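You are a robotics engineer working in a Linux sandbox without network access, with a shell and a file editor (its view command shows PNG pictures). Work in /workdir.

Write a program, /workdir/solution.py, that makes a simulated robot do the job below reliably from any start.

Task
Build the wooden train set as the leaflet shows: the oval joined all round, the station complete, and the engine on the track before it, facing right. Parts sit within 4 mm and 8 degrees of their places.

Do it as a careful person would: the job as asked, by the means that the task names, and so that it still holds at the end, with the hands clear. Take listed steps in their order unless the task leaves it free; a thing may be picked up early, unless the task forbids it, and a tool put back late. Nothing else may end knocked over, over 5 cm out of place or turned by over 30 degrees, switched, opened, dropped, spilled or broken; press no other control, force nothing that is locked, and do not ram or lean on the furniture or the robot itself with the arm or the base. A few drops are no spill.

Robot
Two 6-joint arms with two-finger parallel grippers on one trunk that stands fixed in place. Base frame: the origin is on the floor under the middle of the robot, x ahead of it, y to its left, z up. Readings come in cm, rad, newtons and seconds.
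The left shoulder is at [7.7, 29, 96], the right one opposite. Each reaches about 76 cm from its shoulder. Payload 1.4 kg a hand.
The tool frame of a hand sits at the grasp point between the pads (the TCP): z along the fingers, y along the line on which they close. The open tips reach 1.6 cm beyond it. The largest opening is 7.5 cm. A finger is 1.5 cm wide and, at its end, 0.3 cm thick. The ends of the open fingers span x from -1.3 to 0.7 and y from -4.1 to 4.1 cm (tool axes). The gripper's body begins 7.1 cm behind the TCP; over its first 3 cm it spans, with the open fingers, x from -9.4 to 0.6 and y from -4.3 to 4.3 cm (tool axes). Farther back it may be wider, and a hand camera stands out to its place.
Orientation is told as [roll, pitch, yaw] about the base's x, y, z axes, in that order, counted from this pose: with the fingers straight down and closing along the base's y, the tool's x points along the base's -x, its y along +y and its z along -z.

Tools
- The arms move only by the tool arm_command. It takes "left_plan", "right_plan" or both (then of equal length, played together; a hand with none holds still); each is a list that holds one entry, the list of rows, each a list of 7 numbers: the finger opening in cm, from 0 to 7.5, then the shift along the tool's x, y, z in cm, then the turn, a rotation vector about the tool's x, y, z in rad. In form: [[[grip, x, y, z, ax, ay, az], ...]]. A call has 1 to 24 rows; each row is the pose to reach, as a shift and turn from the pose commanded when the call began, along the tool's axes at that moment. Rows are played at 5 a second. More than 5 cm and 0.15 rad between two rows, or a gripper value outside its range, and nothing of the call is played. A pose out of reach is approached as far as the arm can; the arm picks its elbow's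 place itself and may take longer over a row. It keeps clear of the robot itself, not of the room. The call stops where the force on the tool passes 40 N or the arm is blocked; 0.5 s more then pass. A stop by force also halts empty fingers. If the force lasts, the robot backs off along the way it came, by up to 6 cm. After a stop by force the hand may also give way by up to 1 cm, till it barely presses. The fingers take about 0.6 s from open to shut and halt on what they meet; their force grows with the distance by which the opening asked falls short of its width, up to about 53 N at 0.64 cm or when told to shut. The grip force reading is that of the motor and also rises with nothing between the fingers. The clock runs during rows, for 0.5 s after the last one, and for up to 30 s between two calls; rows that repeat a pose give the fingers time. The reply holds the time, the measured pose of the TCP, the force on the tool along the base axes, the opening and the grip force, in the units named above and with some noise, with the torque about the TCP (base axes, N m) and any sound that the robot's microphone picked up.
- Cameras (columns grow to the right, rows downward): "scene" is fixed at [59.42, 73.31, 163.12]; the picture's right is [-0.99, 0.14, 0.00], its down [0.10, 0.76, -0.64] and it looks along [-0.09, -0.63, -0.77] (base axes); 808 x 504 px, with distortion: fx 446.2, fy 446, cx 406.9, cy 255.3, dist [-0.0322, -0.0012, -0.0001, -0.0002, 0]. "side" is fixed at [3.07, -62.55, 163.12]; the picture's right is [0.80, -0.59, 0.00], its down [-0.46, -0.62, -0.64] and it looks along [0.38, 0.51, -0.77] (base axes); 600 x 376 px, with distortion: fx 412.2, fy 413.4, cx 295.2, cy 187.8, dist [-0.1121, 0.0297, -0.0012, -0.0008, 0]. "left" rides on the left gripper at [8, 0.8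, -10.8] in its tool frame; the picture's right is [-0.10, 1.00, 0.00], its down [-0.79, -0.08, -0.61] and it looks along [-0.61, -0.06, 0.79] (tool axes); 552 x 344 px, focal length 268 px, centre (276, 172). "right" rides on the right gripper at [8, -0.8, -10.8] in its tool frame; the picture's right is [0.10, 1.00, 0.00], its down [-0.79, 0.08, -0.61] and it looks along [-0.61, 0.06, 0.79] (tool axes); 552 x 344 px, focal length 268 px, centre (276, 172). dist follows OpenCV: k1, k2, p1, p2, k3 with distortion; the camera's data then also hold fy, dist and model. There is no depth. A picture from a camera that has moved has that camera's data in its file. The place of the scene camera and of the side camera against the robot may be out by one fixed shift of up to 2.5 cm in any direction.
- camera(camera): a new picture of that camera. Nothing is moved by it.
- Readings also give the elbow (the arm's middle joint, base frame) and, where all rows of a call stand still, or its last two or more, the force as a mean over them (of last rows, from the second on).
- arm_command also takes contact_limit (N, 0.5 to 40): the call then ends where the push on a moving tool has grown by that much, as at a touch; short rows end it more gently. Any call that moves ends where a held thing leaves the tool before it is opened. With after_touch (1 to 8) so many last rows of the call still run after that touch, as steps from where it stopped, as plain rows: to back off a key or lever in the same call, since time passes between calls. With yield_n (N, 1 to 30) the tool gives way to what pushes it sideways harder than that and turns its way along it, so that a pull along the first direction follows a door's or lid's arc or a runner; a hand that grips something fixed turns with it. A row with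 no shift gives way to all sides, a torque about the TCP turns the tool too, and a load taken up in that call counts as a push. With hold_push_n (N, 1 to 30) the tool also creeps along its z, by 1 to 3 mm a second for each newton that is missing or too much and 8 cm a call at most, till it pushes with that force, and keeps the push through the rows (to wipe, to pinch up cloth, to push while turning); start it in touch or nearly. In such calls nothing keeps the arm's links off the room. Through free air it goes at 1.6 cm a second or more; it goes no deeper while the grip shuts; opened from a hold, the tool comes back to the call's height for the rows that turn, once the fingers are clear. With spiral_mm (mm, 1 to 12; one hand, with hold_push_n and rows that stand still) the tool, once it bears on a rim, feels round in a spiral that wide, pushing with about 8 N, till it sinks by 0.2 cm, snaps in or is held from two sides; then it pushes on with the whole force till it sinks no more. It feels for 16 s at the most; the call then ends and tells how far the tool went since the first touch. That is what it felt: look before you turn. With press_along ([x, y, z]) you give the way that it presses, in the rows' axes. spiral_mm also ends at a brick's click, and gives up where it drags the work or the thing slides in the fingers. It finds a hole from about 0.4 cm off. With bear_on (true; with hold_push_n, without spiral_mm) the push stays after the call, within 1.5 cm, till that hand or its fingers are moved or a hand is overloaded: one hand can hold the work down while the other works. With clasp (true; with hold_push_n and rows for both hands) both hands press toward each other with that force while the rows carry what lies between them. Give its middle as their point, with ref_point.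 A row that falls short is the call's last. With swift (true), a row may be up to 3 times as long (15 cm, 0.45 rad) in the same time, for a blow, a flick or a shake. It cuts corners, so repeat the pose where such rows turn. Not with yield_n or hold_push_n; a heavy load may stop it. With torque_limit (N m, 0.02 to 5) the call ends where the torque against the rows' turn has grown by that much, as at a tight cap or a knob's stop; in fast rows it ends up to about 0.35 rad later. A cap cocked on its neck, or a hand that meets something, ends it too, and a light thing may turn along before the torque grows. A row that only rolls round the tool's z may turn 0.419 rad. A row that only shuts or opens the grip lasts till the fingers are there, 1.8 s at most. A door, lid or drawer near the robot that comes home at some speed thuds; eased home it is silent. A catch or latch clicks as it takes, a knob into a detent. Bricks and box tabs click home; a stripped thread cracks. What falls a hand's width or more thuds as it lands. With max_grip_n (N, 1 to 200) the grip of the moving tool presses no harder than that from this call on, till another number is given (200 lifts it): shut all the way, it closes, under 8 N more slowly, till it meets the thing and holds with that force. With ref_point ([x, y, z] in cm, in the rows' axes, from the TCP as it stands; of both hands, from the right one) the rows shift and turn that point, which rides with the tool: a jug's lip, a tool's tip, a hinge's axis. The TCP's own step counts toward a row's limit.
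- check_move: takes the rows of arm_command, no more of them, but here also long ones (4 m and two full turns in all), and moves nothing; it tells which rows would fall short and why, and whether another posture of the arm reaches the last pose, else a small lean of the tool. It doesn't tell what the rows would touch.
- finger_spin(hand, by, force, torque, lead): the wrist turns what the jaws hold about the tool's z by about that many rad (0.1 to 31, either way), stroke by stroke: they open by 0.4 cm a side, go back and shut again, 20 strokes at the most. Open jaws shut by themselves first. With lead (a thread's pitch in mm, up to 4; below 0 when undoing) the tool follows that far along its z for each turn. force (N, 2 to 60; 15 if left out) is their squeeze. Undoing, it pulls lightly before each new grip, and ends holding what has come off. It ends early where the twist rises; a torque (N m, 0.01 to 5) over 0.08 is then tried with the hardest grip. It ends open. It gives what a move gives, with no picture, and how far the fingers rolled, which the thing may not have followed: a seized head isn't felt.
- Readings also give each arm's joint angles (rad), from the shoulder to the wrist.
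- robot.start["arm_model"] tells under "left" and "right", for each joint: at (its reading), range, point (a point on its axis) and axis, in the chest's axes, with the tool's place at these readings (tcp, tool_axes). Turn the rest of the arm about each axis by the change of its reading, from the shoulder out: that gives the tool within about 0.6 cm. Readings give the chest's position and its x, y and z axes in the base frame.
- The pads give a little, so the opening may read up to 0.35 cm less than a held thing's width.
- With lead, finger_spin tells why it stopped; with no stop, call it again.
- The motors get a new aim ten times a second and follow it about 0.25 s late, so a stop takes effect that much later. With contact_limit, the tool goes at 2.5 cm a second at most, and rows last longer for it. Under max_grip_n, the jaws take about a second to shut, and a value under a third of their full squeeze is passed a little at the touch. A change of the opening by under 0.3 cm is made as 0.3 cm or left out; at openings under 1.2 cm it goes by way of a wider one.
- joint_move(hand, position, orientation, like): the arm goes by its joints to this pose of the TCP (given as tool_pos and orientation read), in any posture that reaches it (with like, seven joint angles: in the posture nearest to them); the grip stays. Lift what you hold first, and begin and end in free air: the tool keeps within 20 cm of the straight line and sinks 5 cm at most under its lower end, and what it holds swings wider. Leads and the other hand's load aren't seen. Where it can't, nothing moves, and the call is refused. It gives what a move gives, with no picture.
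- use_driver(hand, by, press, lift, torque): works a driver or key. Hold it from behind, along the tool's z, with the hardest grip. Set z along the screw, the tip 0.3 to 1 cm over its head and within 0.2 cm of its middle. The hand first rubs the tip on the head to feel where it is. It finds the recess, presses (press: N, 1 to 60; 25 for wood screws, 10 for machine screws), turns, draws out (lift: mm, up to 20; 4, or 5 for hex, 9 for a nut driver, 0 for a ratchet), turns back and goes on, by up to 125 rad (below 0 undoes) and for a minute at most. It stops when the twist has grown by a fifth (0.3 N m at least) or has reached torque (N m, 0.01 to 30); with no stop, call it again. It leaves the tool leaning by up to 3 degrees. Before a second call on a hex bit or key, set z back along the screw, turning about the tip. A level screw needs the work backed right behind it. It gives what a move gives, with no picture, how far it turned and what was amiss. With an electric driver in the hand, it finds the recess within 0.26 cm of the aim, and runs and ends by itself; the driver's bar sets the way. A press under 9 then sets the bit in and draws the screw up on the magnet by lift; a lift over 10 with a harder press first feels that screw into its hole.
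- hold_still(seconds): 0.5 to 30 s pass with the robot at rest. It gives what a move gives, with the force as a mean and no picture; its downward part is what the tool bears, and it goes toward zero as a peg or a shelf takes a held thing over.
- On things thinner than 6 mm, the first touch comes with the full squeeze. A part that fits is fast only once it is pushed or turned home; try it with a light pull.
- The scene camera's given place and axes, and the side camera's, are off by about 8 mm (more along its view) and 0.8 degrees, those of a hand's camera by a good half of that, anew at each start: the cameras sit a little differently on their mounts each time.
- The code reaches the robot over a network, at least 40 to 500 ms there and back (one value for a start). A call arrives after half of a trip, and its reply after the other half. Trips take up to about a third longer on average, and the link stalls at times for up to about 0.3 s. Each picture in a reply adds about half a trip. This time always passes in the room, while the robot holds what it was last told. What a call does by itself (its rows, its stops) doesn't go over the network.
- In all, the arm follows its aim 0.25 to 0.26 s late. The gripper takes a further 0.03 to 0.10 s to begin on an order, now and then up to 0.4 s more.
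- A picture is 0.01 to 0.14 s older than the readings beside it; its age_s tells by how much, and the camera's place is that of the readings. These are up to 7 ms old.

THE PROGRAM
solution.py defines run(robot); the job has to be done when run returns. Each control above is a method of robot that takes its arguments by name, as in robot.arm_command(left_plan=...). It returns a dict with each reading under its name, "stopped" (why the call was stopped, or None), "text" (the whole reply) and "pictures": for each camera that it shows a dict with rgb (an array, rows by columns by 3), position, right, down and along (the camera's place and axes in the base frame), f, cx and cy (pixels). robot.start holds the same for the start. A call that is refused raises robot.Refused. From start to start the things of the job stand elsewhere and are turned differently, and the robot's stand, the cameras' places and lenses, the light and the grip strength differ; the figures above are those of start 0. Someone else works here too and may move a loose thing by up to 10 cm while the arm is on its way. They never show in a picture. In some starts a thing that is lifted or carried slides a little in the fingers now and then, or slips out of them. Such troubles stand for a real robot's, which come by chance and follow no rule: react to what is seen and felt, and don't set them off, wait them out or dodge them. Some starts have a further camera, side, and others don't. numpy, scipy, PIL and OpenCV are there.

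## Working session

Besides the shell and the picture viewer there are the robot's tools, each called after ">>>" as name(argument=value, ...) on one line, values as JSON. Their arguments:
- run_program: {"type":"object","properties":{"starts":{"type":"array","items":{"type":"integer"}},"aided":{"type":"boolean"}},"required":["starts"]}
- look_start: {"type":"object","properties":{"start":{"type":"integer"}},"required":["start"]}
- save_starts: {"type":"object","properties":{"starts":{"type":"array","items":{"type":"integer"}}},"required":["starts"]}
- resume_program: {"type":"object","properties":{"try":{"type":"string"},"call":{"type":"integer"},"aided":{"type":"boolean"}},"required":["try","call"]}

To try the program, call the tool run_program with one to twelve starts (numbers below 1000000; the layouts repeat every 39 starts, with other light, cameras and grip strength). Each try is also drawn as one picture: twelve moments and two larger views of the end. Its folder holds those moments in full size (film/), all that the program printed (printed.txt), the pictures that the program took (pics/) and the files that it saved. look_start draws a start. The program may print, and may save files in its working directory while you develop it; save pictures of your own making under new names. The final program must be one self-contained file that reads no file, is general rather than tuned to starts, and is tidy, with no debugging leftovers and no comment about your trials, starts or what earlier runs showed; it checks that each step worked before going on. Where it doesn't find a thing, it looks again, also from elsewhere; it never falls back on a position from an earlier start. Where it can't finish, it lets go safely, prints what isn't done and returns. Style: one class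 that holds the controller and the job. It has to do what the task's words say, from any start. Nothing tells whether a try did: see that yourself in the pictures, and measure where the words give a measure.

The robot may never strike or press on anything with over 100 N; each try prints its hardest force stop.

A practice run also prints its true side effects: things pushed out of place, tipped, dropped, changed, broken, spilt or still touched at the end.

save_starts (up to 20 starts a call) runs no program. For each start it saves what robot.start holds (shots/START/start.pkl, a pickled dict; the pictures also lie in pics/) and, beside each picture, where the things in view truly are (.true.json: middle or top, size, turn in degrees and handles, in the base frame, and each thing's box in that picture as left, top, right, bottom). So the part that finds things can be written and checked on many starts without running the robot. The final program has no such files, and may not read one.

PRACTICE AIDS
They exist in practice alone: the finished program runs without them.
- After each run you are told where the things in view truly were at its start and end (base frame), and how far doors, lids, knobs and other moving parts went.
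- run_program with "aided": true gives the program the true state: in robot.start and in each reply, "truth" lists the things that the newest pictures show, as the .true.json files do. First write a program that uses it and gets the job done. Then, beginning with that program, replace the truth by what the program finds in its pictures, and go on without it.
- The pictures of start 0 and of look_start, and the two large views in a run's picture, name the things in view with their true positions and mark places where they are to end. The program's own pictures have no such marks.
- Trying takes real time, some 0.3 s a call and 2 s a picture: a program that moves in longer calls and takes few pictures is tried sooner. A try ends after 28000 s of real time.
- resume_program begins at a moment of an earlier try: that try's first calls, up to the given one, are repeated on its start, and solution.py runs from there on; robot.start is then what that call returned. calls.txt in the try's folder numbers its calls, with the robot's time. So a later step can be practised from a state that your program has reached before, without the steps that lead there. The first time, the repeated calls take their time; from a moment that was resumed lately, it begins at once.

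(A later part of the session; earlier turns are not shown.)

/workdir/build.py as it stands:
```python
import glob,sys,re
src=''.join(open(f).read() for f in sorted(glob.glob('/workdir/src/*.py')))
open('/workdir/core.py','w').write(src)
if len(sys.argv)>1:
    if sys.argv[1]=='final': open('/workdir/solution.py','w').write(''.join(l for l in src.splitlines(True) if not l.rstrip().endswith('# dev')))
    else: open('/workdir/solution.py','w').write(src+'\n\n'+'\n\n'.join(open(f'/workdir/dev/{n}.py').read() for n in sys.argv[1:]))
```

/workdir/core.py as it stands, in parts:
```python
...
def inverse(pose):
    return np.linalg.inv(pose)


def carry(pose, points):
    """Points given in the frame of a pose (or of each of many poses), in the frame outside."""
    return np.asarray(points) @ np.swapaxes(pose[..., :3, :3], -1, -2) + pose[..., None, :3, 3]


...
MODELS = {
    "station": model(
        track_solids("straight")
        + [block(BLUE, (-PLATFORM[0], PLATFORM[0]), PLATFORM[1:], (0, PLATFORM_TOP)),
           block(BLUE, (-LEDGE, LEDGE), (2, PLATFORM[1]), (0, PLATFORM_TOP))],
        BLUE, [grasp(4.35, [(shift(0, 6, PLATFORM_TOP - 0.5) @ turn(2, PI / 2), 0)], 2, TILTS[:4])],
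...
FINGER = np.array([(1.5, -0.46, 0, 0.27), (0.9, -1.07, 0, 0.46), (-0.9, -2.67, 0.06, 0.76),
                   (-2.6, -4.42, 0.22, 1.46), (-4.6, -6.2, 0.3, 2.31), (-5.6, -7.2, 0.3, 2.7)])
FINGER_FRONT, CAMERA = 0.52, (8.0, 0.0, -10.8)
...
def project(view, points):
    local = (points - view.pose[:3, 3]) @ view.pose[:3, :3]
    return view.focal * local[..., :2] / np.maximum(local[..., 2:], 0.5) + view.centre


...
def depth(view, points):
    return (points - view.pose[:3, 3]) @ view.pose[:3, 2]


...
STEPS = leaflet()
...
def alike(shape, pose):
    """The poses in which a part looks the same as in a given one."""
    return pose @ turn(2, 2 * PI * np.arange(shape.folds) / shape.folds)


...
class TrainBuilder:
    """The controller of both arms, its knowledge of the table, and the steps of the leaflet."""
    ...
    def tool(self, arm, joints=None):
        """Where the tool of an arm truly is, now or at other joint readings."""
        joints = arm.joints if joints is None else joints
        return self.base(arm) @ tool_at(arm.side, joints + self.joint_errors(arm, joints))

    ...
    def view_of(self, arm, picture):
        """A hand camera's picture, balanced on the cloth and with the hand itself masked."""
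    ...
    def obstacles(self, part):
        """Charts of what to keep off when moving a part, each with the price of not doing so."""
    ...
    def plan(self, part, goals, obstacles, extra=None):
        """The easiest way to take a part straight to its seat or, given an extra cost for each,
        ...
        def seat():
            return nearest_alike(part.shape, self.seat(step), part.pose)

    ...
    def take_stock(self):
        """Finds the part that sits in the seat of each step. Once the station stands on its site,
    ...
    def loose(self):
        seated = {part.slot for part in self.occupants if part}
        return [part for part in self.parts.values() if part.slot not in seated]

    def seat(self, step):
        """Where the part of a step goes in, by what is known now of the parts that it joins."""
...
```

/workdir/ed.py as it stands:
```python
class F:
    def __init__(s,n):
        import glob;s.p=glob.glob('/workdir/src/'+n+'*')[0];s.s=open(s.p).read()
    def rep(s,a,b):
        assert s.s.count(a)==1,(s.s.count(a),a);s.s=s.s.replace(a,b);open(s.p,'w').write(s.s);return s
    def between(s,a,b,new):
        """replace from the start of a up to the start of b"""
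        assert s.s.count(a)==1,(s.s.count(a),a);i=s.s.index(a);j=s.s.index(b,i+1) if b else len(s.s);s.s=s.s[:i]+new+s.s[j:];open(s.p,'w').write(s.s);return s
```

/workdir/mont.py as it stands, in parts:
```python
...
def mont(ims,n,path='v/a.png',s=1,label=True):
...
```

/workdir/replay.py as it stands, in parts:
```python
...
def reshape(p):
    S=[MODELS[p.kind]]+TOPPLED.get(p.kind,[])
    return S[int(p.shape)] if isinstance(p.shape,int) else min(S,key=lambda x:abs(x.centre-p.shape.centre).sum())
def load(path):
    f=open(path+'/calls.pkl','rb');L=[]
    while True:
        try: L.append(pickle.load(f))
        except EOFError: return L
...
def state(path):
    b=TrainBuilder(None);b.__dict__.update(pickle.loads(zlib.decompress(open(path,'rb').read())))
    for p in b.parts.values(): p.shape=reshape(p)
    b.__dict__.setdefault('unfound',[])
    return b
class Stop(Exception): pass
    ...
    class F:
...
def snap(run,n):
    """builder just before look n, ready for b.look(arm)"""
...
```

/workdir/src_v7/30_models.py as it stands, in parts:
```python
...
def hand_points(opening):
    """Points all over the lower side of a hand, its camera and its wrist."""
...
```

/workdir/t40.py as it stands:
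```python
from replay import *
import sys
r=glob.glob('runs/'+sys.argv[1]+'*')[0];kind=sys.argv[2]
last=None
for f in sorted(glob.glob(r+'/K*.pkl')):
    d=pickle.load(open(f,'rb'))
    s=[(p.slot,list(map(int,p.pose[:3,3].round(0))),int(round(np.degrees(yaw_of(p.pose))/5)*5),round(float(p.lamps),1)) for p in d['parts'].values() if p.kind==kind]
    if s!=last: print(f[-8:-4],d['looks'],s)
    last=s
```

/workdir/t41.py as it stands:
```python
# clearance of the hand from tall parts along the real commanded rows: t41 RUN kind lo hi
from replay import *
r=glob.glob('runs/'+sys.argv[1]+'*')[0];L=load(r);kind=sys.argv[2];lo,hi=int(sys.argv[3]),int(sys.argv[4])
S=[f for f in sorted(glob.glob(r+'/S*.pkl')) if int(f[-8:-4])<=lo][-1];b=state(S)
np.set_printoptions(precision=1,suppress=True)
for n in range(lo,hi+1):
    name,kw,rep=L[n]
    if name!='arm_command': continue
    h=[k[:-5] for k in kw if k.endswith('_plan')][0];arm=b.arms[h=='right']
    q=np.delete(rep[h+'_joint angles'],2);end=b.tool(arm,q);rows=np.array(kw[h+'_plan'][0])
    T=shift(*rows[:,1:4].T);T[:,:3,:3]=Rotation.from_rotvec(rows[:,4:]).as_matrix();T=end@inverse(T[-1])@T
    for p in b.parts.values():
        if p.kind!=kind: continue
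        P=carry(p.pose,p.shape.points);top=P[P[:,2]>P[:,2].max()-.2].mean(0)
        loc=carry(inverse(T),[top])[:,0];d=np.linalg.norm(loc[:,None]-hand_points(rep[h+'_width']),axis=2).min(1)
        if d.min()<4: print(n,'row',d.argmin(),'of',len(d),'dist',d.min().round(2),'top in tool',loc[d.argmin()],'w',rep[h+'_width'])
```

View /workdir/v/a.png

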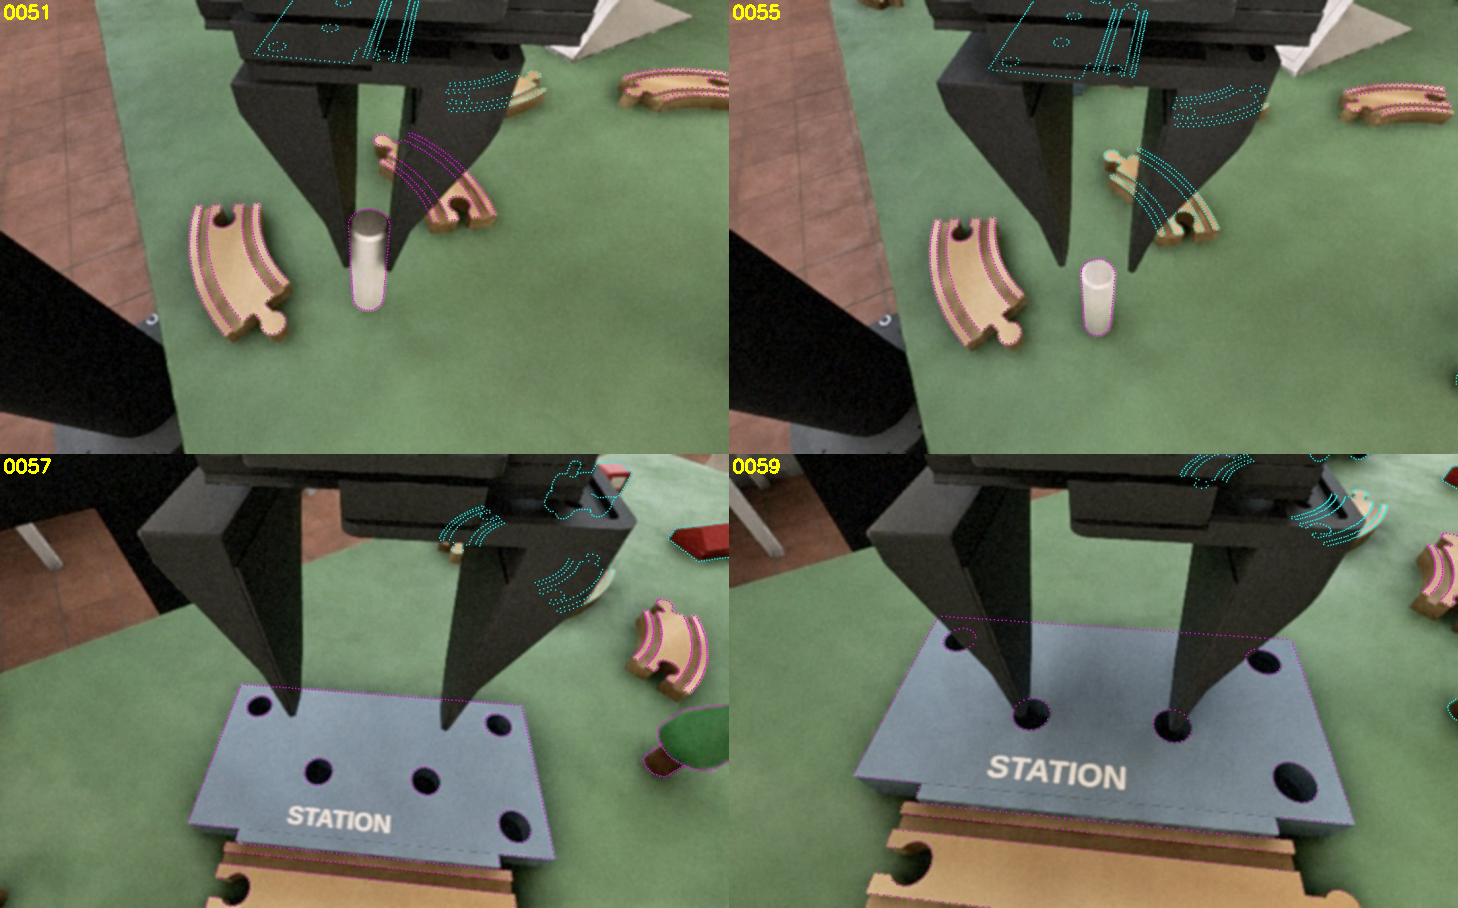

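```bash
cd /workdir && python3 t41.py 042_start136 post 71 86; python3 cl.py 042_start136 71 86; python3 lv.py 042_start136 73 75 81 83; cat src/20_arm.py | sed -n 60,120p
```

```text
74 row 2 of 3 dist 2.01 top in tool [-5.1  4.8 -2.4] w 5.42
76 row 0 of 1 dist 2.01 top in tool [-5.1  4.9 -3. ] w 5.42
77 row 0 of 1 dist 1.91 top in tool [-5.2  4.8 -2.9] w 5.42
78 row 0 of 1 dist 1.45 top in tool [-5.1  4.9 -4.3] w 5.42
79 row 0 of 2 dist 1.35 top in tool [-5.2  4.9 -4.3] w 3.98
80 row 0 of 3 dist 1.88 top in tool [-5.3  5.1 -3.8] w 3.98
82 row 0 of 6 dist 3.11 top in tool [-4.6  4.7 -0.4] w 3.98
84 row 0 of 1 dist 3.53 top in tool [-11.7  -2.8  -2.7] w 3.98
86 row 4 of 5 dist 2.63 top in tool [-11.7  -2.8  -3.9] w 3.98
71 cam right
72 arm_c r 15 [  5.4    4.75 -20.72  -5.25   0.05  -0.02   1.43] pos [30.68, -25.23, 84.19] F [1.8, 0.9, 0.6] q [0.04 0.05 2.35 0.7  1.61 1.48]  
73 cam right
74 arm_c r 3 [ 5.4   0.3  -0.34  6.57  0.    0.    0.  ] pos [30.69, -25.2, 77.63] F [-3.3, 0.1, 2.8] q [0.04 0.25 2.46 0.38 1.61 1.48]  
75 cam right
76 arm_c r 1 [ 5.4   0.05 -0.05  0.52 -0.    0.   -0.  ] pos [30.66, -25.22, 77.01] F [0.4, 0.6, -0.1] q [0.04 0.27 2.47 0.36 1.61 1.48]  
77 arm_c r 1 [ 5.4  -0.04  0.36 -0.34 -0.02 -0.   -0.  ] pos [30.68, -25.18, 77.09] F [-2.1, -1.0, -0.1] q [0.04 0.27 2.47 0.36 1.61 1.48]  
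78 arm_c r 1 [ 5.4   0.09 -0.47  1.64  0.02  0.    0.  ] pos [30.66, -25.2, 75.72] F [0.6, 0.2, 2.3] q [0.04 0.33 2.48 0.29 1.6  1.48]  
79 arm_c r 2 [ 0.  0.  0.  0.  0.  0. -0.] pos [30.6, -25.09, 75.69] F [2.4, 0.0, -0.6] q [0.04 0.33 2.48 0.29 1.61 1.49]  
80 arm_c r 3 [ 0.   -0.12  0.4  -3.27 -0.01 -0.   -0.  ] pos [30.59, -25.13, 78.72] F [0.8, -0.4, -1.7] q [0.04 0.21 2.45 0.44 1.61 1.49]  
81 cam right
82 arm_c r 6 [ 0.    7.    1.71 -0.22 -0.01  0.02 -0.48] pos [31.72, -17.98, 79.03] F [2.6, -0.6, 1.0] q [0.3  0.32 2.27 0.5  1.6  1.27]  
83 cam right
84 arm_c r 1 [ 0.    0.14 -0.14  1.66  0.   -0.   -0.01] pos [31.59, -17.98, 77.34] F [-3.2, -1.2, 2.9] q [0.31 0.37 2.29 0.42 1.6  1.26]  
85 cam right
86 arm_c r 5 [ 0.   -0.01  0.07  1.21 -0.   -0.    0.01] pos [31.69, -17.93, 76.14] F [0.3, -1.7, 0.7] q [0.31 0.41 2.3  0.37 1.6  1.26]  
                        pivots[4] + 8 * frames[6][:3, 2]])
    weights = np.outer(LINK_MASSES, [0, 0, -0.0981])
    beyond = [np.array([1, 2, 3, 5]) >= joint for joint in range(6)]
    return np.array([np.cross(centres[borne] - pivot, weights[borne]).sum(0) @ axis
                     for axis, pivot, borne in zip(axes, pivots, beyond)])


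def solve_joints(side, tool):
    """The joint angles, elbow up, for a pose of the tool or many. Out of reach, the arm stretches
    toward it, with the elbow just beyond its limit."""
    wrist = carry(tool, [[-HAND[0], 0, -HAND[1]]])[..., 0, :] - SHOULDER * [1, side, 1]
    azimuth = np.arctan2(wrist[..., 1], wrist[..., 0])
    local = turn(2, -azimuth) @ tool @ DOWN
    pitch = np.arctan2(local[..., 0, 2], local[..., 2, 2])
    lean = -np.arcsin(np.clip(local[..., 1, 2], -1, 1))
    roll = np.arctan2(local[..., 1, 0], local[..., 1, 1])
    out = np.hypot(wrist[..., 0], wrist[..., 1]) - SHOULDER_OFFSET + WRIST * np.sin(pitch)
    up = wrist[..., 2] + WRIST * np.cos(pitch)
    forearm = np.hypot(*FOREARM)
    cosine = (out ** 2 + up ** 2 - UPPER_ARM ** 2 - forearm ** 2) / (2 * UPPER_ARM * forearm)
    bend = np.arccos(np.clip(cosine, -1, 0.985))
    shoulder = np.arctan2(out, up) - np.arctan2(forearm * np.sin(bend),
                                                UPPER_ARM + forearm * np.cos(bend))
    elbow = bend + np.arctan2(FOREARM[1], FOREARM[0])
    return np.stack([-side * azimuth, shoulder, elbow, wrap(pitch - shoulder - elbow + PI),
                     PI / 2 + side * lean, side * roll], -1)


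def tool_at(side, joints):
    return links(side, joints)[6]


def drawn_in(side, tool, most):
    """A pose of the tool, moved toward the shoulder by up to some way if it is far out."""
    pull = SHOULDER[:2] * [1, side] - tool[:2, 3]
    away = np.linalg.norm(pull)
    return shift(*pull * np.clip(away - 28, 0, most) / away) @ tool


def body_room(side, joints):
    """How far a hand is from the robot's own body."""
    frames = links(side, joints)
    centres = carry(frames[6], HAND_BALLS[:, :3])
    trunk = np.linalg.norm(centres - centres.clip(*TRUNK), axis=-1)
    shoulder = np.linalg.norm(centres - frames[1][..., None, :3, 3], axis=-1) - SHOULDER_RADIUS
    return (np.minimum(trunk, shoulder) - HAND_BALLS[:, 3]).min(-1)


def joint_room(joints):
    """How far the joints are from their limits."""
    return np.minimum(joints - JOINT_LOW, JOINT_HIGH - joints).min(-1)


def awkwardness(side, joints):
    """A cost for being near a joint's limit, the robot's body or full stretch."""
    room, body = joint_room(joints), body_room(side, joints)
    stretch = (BENT_ELBOW - joints[..., 2]).clip(0)
    costs = 0.06 / np.minimum(room, body / 16).clip(0.025) + 2 * stretch
    return np.where((room > 0.05) & (body > BODY_GAP), costs, np.inf)
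```

View /workdir/v/a.png

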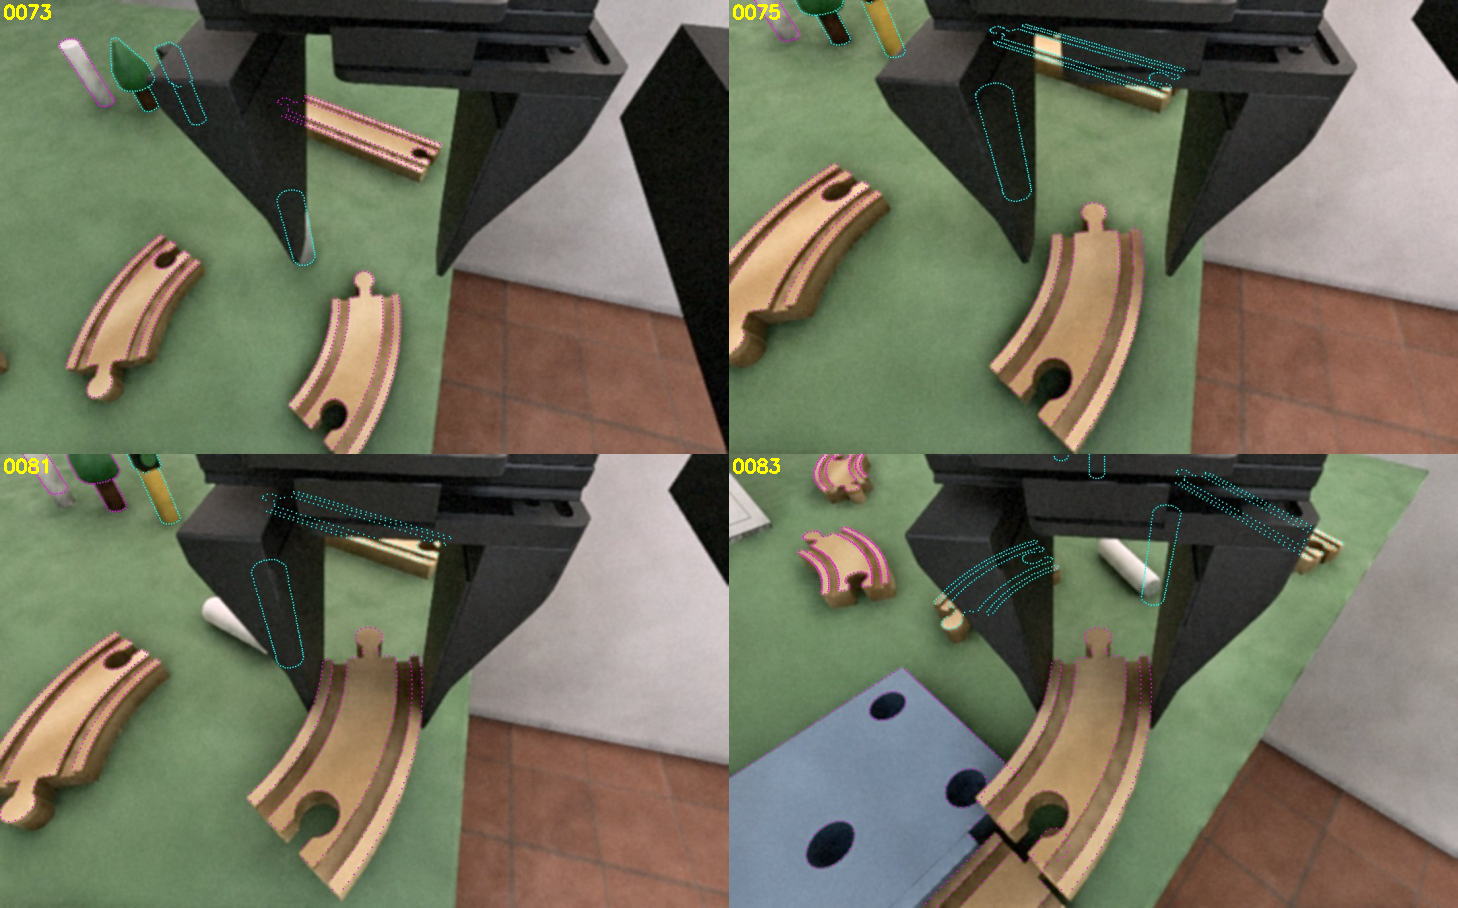

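```bash
cd /workdir && grep -n "def finger_solids" -A48 src/30_models.py; sed -n 1,30p src/20_arm.py
```

```text
247:def finger_solids(opening):
248-    return [solid(BLACK, finger_corners(low, opening, side) + finger_corners(high, opening, side))
249-            for side in (-1, 1) for low, high in zip(FINGER, FINGER[1:])]
250-
251-
252-def palm_solid(opening):
253-    half = max(4.3, opening / 2 + 2.8)
254-    return block(BLACK, (-9.4, 1.0), (-half, half), (-8.5, -6.2))
255-
256-
257-def hand_points(opening):
258-    """Points all over the lower side of a hand, its camera and its wrist."""
259-    heights = np.r_[np.arange(TIP, -1, -0.4), np.arange(-1.3, -5.6, -0.8)]
260-    sections = np.c_[heights, np.array([np.interp(-heights, -FINGER[:, 0], column)
261-                                        for column in FINGER.T[1:]]).T]
262-    corners = np.array([finger_corners(section, opening, side)
263-                        for section in sections for side in (-1, 1)])
264-    half = max(4.3, opening / 2 + 3.0)
265-    palm = list(product(np.linspace(-9.7, 1, 9), np.linspace(-half, half, 10), [-5.6]))
266-    camera = CAMERA + np.array(list(product((-1.6, 0, 1.6), (-2.2, 0, 2.2), (-1.6, 1.6))))
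267-    wrist = list(product((-10.5, 2), (-6, 6), (-13, -20, -28)))
268-    return np.vstack([corners[:, [0, 1, 2]].reshape(-1, 3), corners.mean(1), palm, camera, wrist])
269-
270-
# ------------------------------------------------------------------------------------------- arms

TABLE_HEIGHT = 74.0
SIDES = {"left": 1, "right": -1}
DOWN = np.diag([-1.0, 1.0, -1.0, 1.0])
SHOULDER = np.array([6.0, 30.0, 96.0 - TABLE_HEIGHT])
SHOULDER_OFFSET, UPPER_ARM, FOREARM, WRIST = 2.0, 26.4, (24.5, 6.0), 7.4
HAND, REACH = (4.4, 16.63), 76.0
JOINT_LOW = np.array([-2.4, -1.45, 0.42, -1.48, 0.15, -2.0])
JOINT_HIGH = np.array([2.4, 1.95, 2.98, 1.48, 2.99, 2.0])
LINK_MASSES = np.array([1.5, 1.0, 0.45, 0.9])
DEAD_BAND = np.array([0.0027, 0.007, 0.0035, 0.0025, 0.0023, 0.0038])
JOINT_PLAY = np.array([0.0022, 0.0008, 0.0008, 0.0008, 0.0015, 0.0015])
OFFSET_DRIFT = 0.0006
# With a straighter elbow the arm gets soft, and at last its friction reads as a hard push.
BENT_ELBOW, STIFF_ELBOW = 0.95, 0.65
TIP, FULL_OPENING = 1.6, 7.5

# The robot keeps its hands off its trunk, a slab between these corners, and off a ball at each
# shoulder. For that a hand counts as some balls: x, y, z and radius.
TRUNK, SHOULDER_RADIUS, BODY_GAP = ((-14.5, -41.5, 5.0), (14.5, 41.5, 11.4)), 4.0, 0.3
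HAND_BALLS = np.array([(x, side * y, z, radius) for side in (-1, 1) for x, y, z, radius in (
    (-8.8, 4.6, -8.1, 3.5), (8.7, 0.6, -12.9, 2.8),
    (-2.2, 3.0, -5.8, 5.7), (-0.5, 3.7, -0.8, 3.3))])

# An arm's errors: offsets, sag per unit of load and present play of its joints; twists of its base
# and of its camera's mount.
OFFSETS, SAG, PLAY, BASE, MOUNT = (slice(6 * i, 6 * i + 6) for i in range(5))
ERROR_MEAN = np.r_[np.zeros(7), 0.0005, 0.0005, 0.01, 0.016, np.zeros(19)]
ERROR_SIGMA = np.r_[[0.025] * 6, 1e-6, 0.001, 0.0015, 0.006, 0.008, 1e-6, JOINT_PLAY,
```

```bash
cd /workdir && sed -n 228,247p src/30_models.py; cat > t51.py <<'EOF'
from replay import *
from mont import mont
ims=[]
for n in (73,75):
    b,arm,pic=snap('042_start136',n);v=b.view_of(arm,pic)
    im=cv2.resize((255*np.clip(v.colour/255,0,1)**.5).astype('u1'),None,fx=2.6,fy=2.6,interpolation=cv2.INTER_CUBIC)
    P=hand_points(arm.width);W=carry(b.tool(arm),P);ok=depth(v,W)>1
    for q in (project(v,W[ok])*2.6+.8):
        cv2.circle(im,tuple(map(int,q)),2,(255,0,255),-1)
    for p in b.parts.values():
        if p.kind=='post' and p.pose[0,3]<40:
            for q in project(v,carry(p.pose,p.shape.points))*2.6+.8: cv2.circle(im,tuple(map(int,q)),2,(0,255,255),-1)
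    ims.append(np.ascontiguousarray(im[::-1,::-1]))
mont(ims[1:],1,s=1)
EOF
python3 t51.py
```

```text
}


# ----------------------------------------------------------------------------- shape of the robot

# Sections of a finger from its tip up: z in the tool's frame, x of its back edge, and how far its
# inner and outer faces lie beyond half the opening. All have the same front edge.
FINGER = np.array([(1.5, -0.46, 0, 0.27), (0.9, -1.07, 0, 0.46), (-0.9, -2.67, 0.06, 0.76),
                   (-2.6, -4.42, 0.22, 1.46), (-4.6, -6.2, 0.3, 2.31), (-5.6, -7.2, 0.3, 2.7)])
FINGER_FRONT, CAMERA = 0.52, (8.0, 0.0, -10.8)
TRUNK_SOLID = block(BLACK, *np.transpose(TRUNK) + np.outer((1.8, 1.5, 0.6), (-1, 1)))


def finger_corners(section, opening, side):
    z, back, inner, outer = section
    return [(x, side * (opening / 2 + y), z) for x, y in
            ((back, inner), (FINGER_FRONT, inner), (FINGER_FRONT, outer), (back, inner + 0.2))]


def finger_solids(opening):
```

View /workdir/v/a.png

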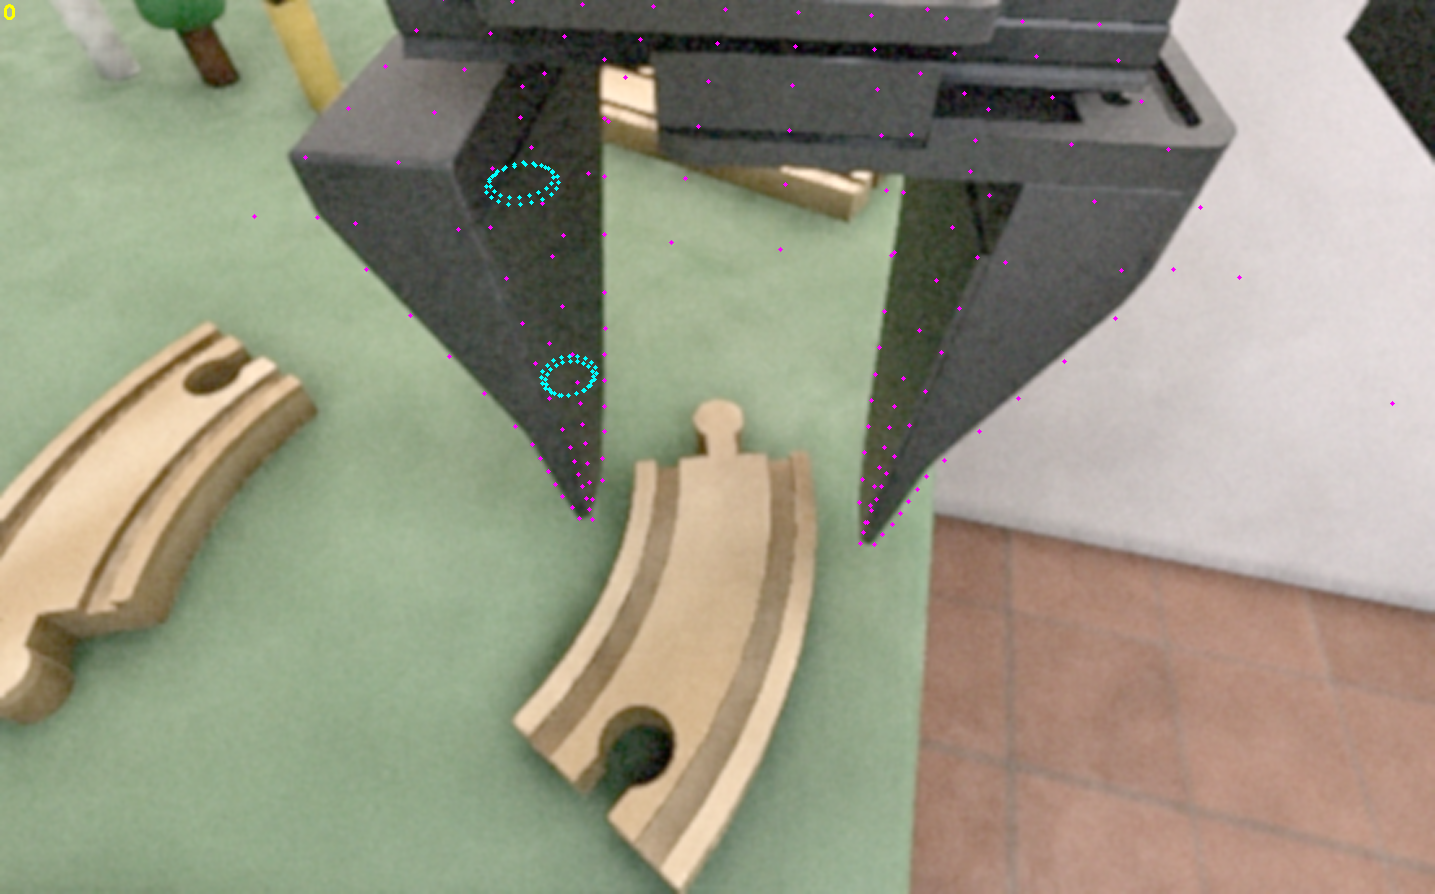

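```bash
cd /workdir && cat replay.py; cat > t52.py <<'EOF'
from replay import *
np.set_printoptions(precision=1,suppress=True)
for r in sorted(glob.glob('runs/0[34]*')):
    try: L=load(r)
    except Exception as e: print(r,e);continue
    Ks=sorted(glob.glob(r+'/K*.pkl'));ns=[int(f[-8:-4]) for f in Ks]
    if not Ks: continue
    b=TrainBuilder(None);cache=None;out={}
    for n,(name,kw,rep) in enumerate(L):
        if name!='arm_command': continue
        k=[i for i,m in enumerate(ns) if m<=n]
        if not k: continue
        if cache!=k[-1]: d=pickle.load(open(Ks[k[-1]],'rb'));cache=k[-1]
        h=[k[:-5] for k in kw if k.endswith('_plan')][0];arm=d['arms'][h=='right']
        T=b.tool(arm,np.delete(rep[h+'_joint angles'],2));w=rep[h+'_width']
        for p in d['parts'].values():
            if p.kind not in('post','tree','signal','roof','engine') or p.shape!=0 or arm.held==p.slot: continue
            if np.linalg.norm(p.pose[:2,3]-T[:2,3])>11 or np.linalg.norm(p.pose[:2,3]-T[:2,3])<2.5: continue
            P=carry(inverse(T)@p.pose,MODELS[p.kind].points)
            back,inner,outer=[np.interp(-P[:,2],-FINGER[:,0],c) for c in FINGER.T[1:]]
            y=abs(P[:,1])-w/2
            pen=np.min([P[:,0]-back,FINGER_FRONT-P[:,0],y-inner,outer-y,1.5-P[:,2],P[:,2]+5.6],0)
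            if pen.max()>-0.3:
                i=pen.argmax();key=(p.kind,p.slot)
                if key not in out or out[key][0]<pen[i]: out[key]=(round(pen[i],2),n,np.array([P[i,0],y[i],P[i,2]]),round(outer[i],1),round(back[i],1))
    for k,v in out.items(): print(r[5:],k,v)
EOF
timeout 550 python3 t52.py
```

```text
from dv import *
def reshape(p):
    S=[MODELS[p.kind]]+TOPPLED.get(p.kind,[])
    return S[int(p.shape)] if isinstance(p.shape,int) else min(S,key=lambda x:abs(x.centre-p.shape.centre).sum())
def load(path):
    f=open(path+'/calls.pkl','rb');L=[]
    while True:
        try: L.append(pickle.load(f))
        except EOFError: return L
class Fake:
    class Refused(Exception): pass
    def __init__(s,path): s.L=load(path);s.start=s.L[0][2];s.i=0
    def __getattr__(s,name):
        def call(**kw):
            s.i+=1;n,k,r=s.L[s.i];assert n==name,(n,name,s.i);return r
        return call
def overlay(b,v,flip=True):
    im=(255*np.clip(v.colour/255,0,1)**.8).astype('u1')
    for p in b.parts.values():
        if depth(v,p.pose[:3,3])<4: continue
        px=project(v,model_edges(v,p.shape,p.pose)[0]);col=(255,0,255) if p.seen==b.looks else (0,255,255)
        for q in np.rint(px).astype(int):
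            if 0<=q[0]<552 and 0<=q[1]<344: im[q[1],q[0]]=col
    return im[::-1,::-1]
import zlib,glob,os
def state(path):
    b=TrainBuilder(None);b.__dict__.update(pickle.loads(zlib.decompress(open(path,'rb').read())))
    for p in b.parts.values(): p.shape=reshape(p)
    b.__dict__.setdefault('unfound',[])
    return b
class Stop(Exception): pass
def upto(run,n):
    """builder replayed to just before call n (needs unchanged decisions)"""
    r=glob.glob('/workdir/runs/'+run+'*')[0];S=[f for f in sorted(glob.glob(r+'/S*.pkl')) if int(f[-8:-4])<n][-1]
    b=state(S);L=load(r);n0=int(S[-8:-4]);off=int(open(r+'/off').read()) if os.path.exists(r+'/off') else 0
    class F:
        Refused=Stop;i=n0
        def __getattr__(s,name):
            def call(**kw):
                s.i+=1
                if s.i==n: raise Stop
                k,_,rep=L[s.i-off];assert k==name,(k,name,s.i);return rep
            return call
    b.robot=F();b.note=b.say=b.save=lambda *a:None
    try: b.carry_on()
    except Stop: pass
    return b,L[n-off][2]
_L={}
def snap(run,n):
    """builder just before look n, ready for b.look(arm)"""
    r=glob.glob('/workdir/runs/'+run+'*')[0]
    if r not in _L: _L.clear();_L[r]=load(r)
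    off=int(open(r+'/off').read()) if os.path.exists(r+'/off') else 0
    _,kw,rep=_L[r][n-off];b=TrainBuilder(Record(camera=lambda **k:rep));b.__dict__.update(pickle.load(open(r+'/K%04d.pkl'%n,'rb')))
    for p in b.parts.values(): p.shape=reshape(p)
    for a in b.arms: a.held=b.parts.get(a.held)
    for p in b.parts.values(): p.lamps=float(np.max(p.lamps))
    if b.site is not None:
        b.take_stock()
        for i in range(max([0]+[k+1 for k,p in enumerate(b.occupants) if p])): b.tallies['done',i]=1
    b.note=b.say=lambda *a:None
    return b,b.arms[kw['camera']=='right'],rep['pictures'][kw['camera']]
032_start14 ('signal', 16) (np.float64(-0.3), 395, array([-3.3,  2.1, -3.4]), np.float64(1.8), np.float64(-5.1))
035_start22 ('signal', 16) (np.float64(0.12), 203, array([-3.2,  2.4, -5.2]), np.float64(2.5), np.float64(-6.8))
036_start25 ('signal', 11) (np.float64(0.23), 167, array([-6.4,  2.2, -5.1]), np.float64(2.5), np.float64(-6.7))
036_start30 ('signal', 16) (np.float64(0.68), 196, array([-5.1,  1.6, -4.9]), np.float64(2.4), np.float64(-6.5))
039_start107 ('signal', 15) (np.float64(-0.03), 187, array([-5.6,  2.1, -4.1]), np.float64(2.1), np.float64(-5.8))
039_start79 ('post', 5) (np.float64(-0.17), 195, array([-3.2,  1.8, -3.1]), np.float64(1.7), np.float64(-4.9))
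040_start87 ('engine', 11) (np.float64(0.02), 362, array([-1.5,  0.1, -0.2]), np.float64(0.6), np.float64(-2.1))
041_start113 ('engine', 4) (np.float64(0.01), 557, array([-1.3,  1. , -1.5]), np.float64(1.0), np.float64(-3.3))
041_start81 ('engine', 10) (np.float64(-0.23), 492, array([-1.1,  0.7,  0.7]), np.float64(0.5), np.float64(-1.3))
041_start81 ('signal', 14) (np.float64(-0.17), 492, array([ 0.7,  0.4, -4.5]), np.float64(2.3), np.float64(-6.1))
042_start133 ('post', 6) (np.float64(-0.23), 146, array([-3.7,  1.8, -2.9]), np.float64(1.6), np.float64(-4.6))
042_start136 ('post', 7) (np.float64(0.76), 78, array([-5. ,  1.4, -4.3]), np.float64(2.2), np.float64(-5.9))
042_start138 ('post', 9) (np.float64(-0.2), 202, array([-6.1,  2.3, -4.3]), np.float64(2.2), np.float64(-5.9))
```

```bash
cd /workdir && for r in 036_start30 036_start25 035_start22; do echo $r; python3 t40.py $r signal | awk '$1>130 && $1<330' | cut -c1-100; done; grep -n "hand_points" src/*
```

```text
036_start30
0186 69 [(16, [40, -35, 0], -85, 1.3)]
036_start25
0227 78 [(11, [47, -43, 0], 175, 0.0)]
0236 81 [(11, [46, -43, 0], 175, 0.0)]
035_start22
0200 72 [(16, [61, -37, 0], -105, 2.8)]
src/30_models.py:257:def hand_points(opening):
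src/60_work.py:21:            able[able] = clearance(widen(self.walls, 3), tools[able], hand_points(arm.width)) > 0
src/60_work.py:93:        points = carry(tools[able], hand_points(opening))
src/60_work.py:181:        points = [carry(plan.goal @ plan.grip, hand_points(way.width + 1.4))]
src/60_work.py:183:            points.append(carry(swung @ plan.grip, hand_points(way.opening)))
src/60_work.py:227:        start, points = self.tool(arm), hand_points(arm.width)
```

```bash
cd /workdir && for r in 036_start30 036_start25 035_start22; do echo $r; python3 t40.py $r signal | cut -c1-100 | tail -12; grep "aside signal\|Setback" runs/$r/log.txt | cut -c1-100; done
```

```text
036_start30
0698 254 [(16, [30, -2, 0], -90, 20.2)]
0700 255 [(16, [30, -2, 0], -90, 20.5)]
0703 256 [(16, [30, -2, 0], -90, 20.9)]
0706 257 [(16, [30, -2, 0], -90, 21.8)]
0728 266 [(16, [30, -2, 0], -90, 22.3)]
0761 280 [(16, [30, -2, 0], -90, 22.7)]
0766 282 [(16, [30, -2, 0], -90, 23.8)]
0884 328 [(16, [30, -2, 0], -90, 24.2)]
0900 335 [(16, [30, -2, 0], -90, 25.3)]
0929 346 [(16, [30, -2, 0], -90, 26.3)]
0949 354 [(16, [30, -2, 0], -90, 26.6)]
0966 361 [(16, [30, -2, 0], -90, 27.7)]
Setback: the curve is not where it was expected
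Setback: the signal is not where it was expected
Setback: the signal is not to be found
[513 t=782] aside signal [ 42.4  -34.74] 8.26
[529 t=804] aside signal [ 42.51 -36.83] 2.5
Setback: the post is out of reach
Setback: the post is not to be found
Setback: the post is out of reach
Setback: the post is out of reach
Setback: the post is not to be found
Setback: the post is out of reach
Setback: the post is not to be found
Setback: the post is out of reach
036_start25
0524 188 [(11, [29, -2, 0], -90, 9.0)]
0552 197 [(11, [29, -2, 0], -90, 10.3)]
0554 198 [(11, [29, -2, 0], -90, 11.9)]
0556 199 [(11, [29, -2, 0], -90, 13.6)]
0559 200 [(11, [29, -2, 0], -90, 15.5)]
0562 201 [(11, [29, -2, 0], -90, 16.9)]
0577 207 [(11, [29, -2, 0], -90, 17.7)]
0580 208 [(11, [29, -2, 0], -90, 18.5)]
0582 209 [(11, [29, -2, 0], -90, 19.1)]
0588 211 [(11, [29, -2, 0], -90, 19.6)]
0590 212 [(11, [29, -2, 0], -90, 21.3)]
0607 218 [(11, [29, -2, 0], -90, 21.6)]
Setback: the curve is not where it was expected
[400 t=555] aside signal [ 46.51 -43.19] 2.36
035_start22
0503 174 [(16, [38, -13, 0], -85, 30.5)]
0506 175 [(16, [38, -13, 1], -85, 31.4)]
0508 176 [(16, [38, -13, 0], -85, 31.4)]
0523 180 [(16, [38, -13, 1], -85, 31.4)]
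0563 192 [(16, [38, -13, 1], -85, 32.3)]
0565 193 [(16, [38, -13, 1], -85, 33.5)]
0567 194 [(16, [38, -13, 1], -85, 34.9)]
0570 195 [(16, [38, -13, 1], -90, 36.3)]
0573 196 [(16, [38, -13, 1], -90, 37.3)]
0604 207 [(16, [38, -13, 1], -90, 38.2)]
0607 208 [(16, [38, -13, 1], -90, 39.0)]
0610 209 [(16, [38, -13, 0], -90, 39.7)]
Setback: the left arm was stopped: stopped in row 2 (left hand): the held thing left the tool; the c
Setback: the curve is not where it was expected
```

```bash
cd /workdir && cat > t53.py <<'EOF'
from replay import *
import sys
# plan costs at saved states
res={}
for r in sorted(glob.glob('runs/042*'))[:10]:
    for f in sorted(glob.glob(r+'/S*.pkl'))[1:]:
        b=state(f)
        if b.site is None or any(a.held for a in b.arms): continue
        b.say=b.note=lambda *a:None
        b.take_stock();step=next((s for s in STEPS if not b.occupants[s.index]),None)
        if not step or (r,step.index) in res or step.index<9 and hash((int(r[-3:]),step.index))%3: continue
        parts=[p for p in b.loose() if p.kind==step.kind and p.shape is step.shape]
        if not parts: continue
        goals=alike(step.shape,b.seat(step))
        res[r,step.index]=min(b.plan(p,goals,b.obstacles(p)).cost for p in parts)
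pickle.dump(res,open(sys.argv[1],'wb'))
EOF
time python3 t53.py c0.pkl
cat > p2.py <<'EOF'
from ed import F
F('30').between('''    sections = np.c_[heights''','''    half = max(4.3, opening / 2 + 3.0)''','''    back, inner, outer = (np.interp(-heights, -FINGER[:, 0], column) for column in FINGER.T[1:])
    fingers = [np.c_[x, side * (opening / 2 + face), heights]
               for side in (-1, 1) for face, count in ((inner, 2), (outer, 5))
               for x in np.linspace(back, FINGER_FRONT, count)]
''').rep('''    return np.vstack([corners[:, [0, 1, 2]].reshape(-1, 3), corners.mean(1), palm, camera, wrist])
''','''    return np.vstack([*fingers, palm, camera, wrist])
''')
EOF
python3 p2.py && python3 build.py rec log main && time python3 t53.py c1.pkl && python3 - <<'EOF'
import pickle
a,b=[pickle.load(open(f,'rb')) for f in('c0.pkl','c1.pkl')]
print(len(a))
for k in a:
    if abs(a[k]-b[k])>0.05: print(k,round(a[k],2),round(b[k],2))
EOF
```

```text
110
('runs/042_start129', 13) 2.27 2.35
('runs/042_start132', 13) 3.03 3.43
('runs/042_start135', 5) 1.6 2.27
('runs/042_start135', 13) 2.07 2.13
('runs/042_start136', 1) 1.56 1.76
('runs/042_start138', 5) 0.7 1.59
('runs/042_start138', 13) 4.36 4.76
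real	0m22.366s
user	0m17.667s
sys	0m2.311s

real	0m20.237s
user	0m18.763s
sys	0m0.955s
```

```bash
cd /workdir && df -h . | tail -1; du -sh runs; ls runs | sed 's/_.*//' | uniq -c | tail -30; python3 lint.py | grep -v "^unused local\|^shadows"; python3 build.py rec log main
```

```text
/dev/vda        252G   34G   49G  41% /
32G	runs
      1 020
      1 021
      6 022
      4 023
      6 024
      1 025
      1 026
      6 027
      1 028
      1 029
      1 030
      1 031
      6 032
      1 033
      1 034
      6 035
      8 036
      1 037
      8 038
      8 039
      8 040
      3 041
     10 042
unused ['time', '__getattr__']
attrs never read {None, 'last'}
long 1739
long 2015
long 2031
blank before 2188 class Rec: ['', '', 'import pickle, time,']
long 2191
long 2192
long 2196
blank before 2204 def reshape(p): ['', 'import traceback', 'np.set_printoptions(']
long 2206
blank before 2207 class Dev(TrainBuilder): ['def reshape(p):', '    S=[MODELS[p.kind', '    return S[int(p.s']
long 2210
long 2211
long 2213
long 2216
long 2219
long 2229
long 2237
long 2247
long 2253
```

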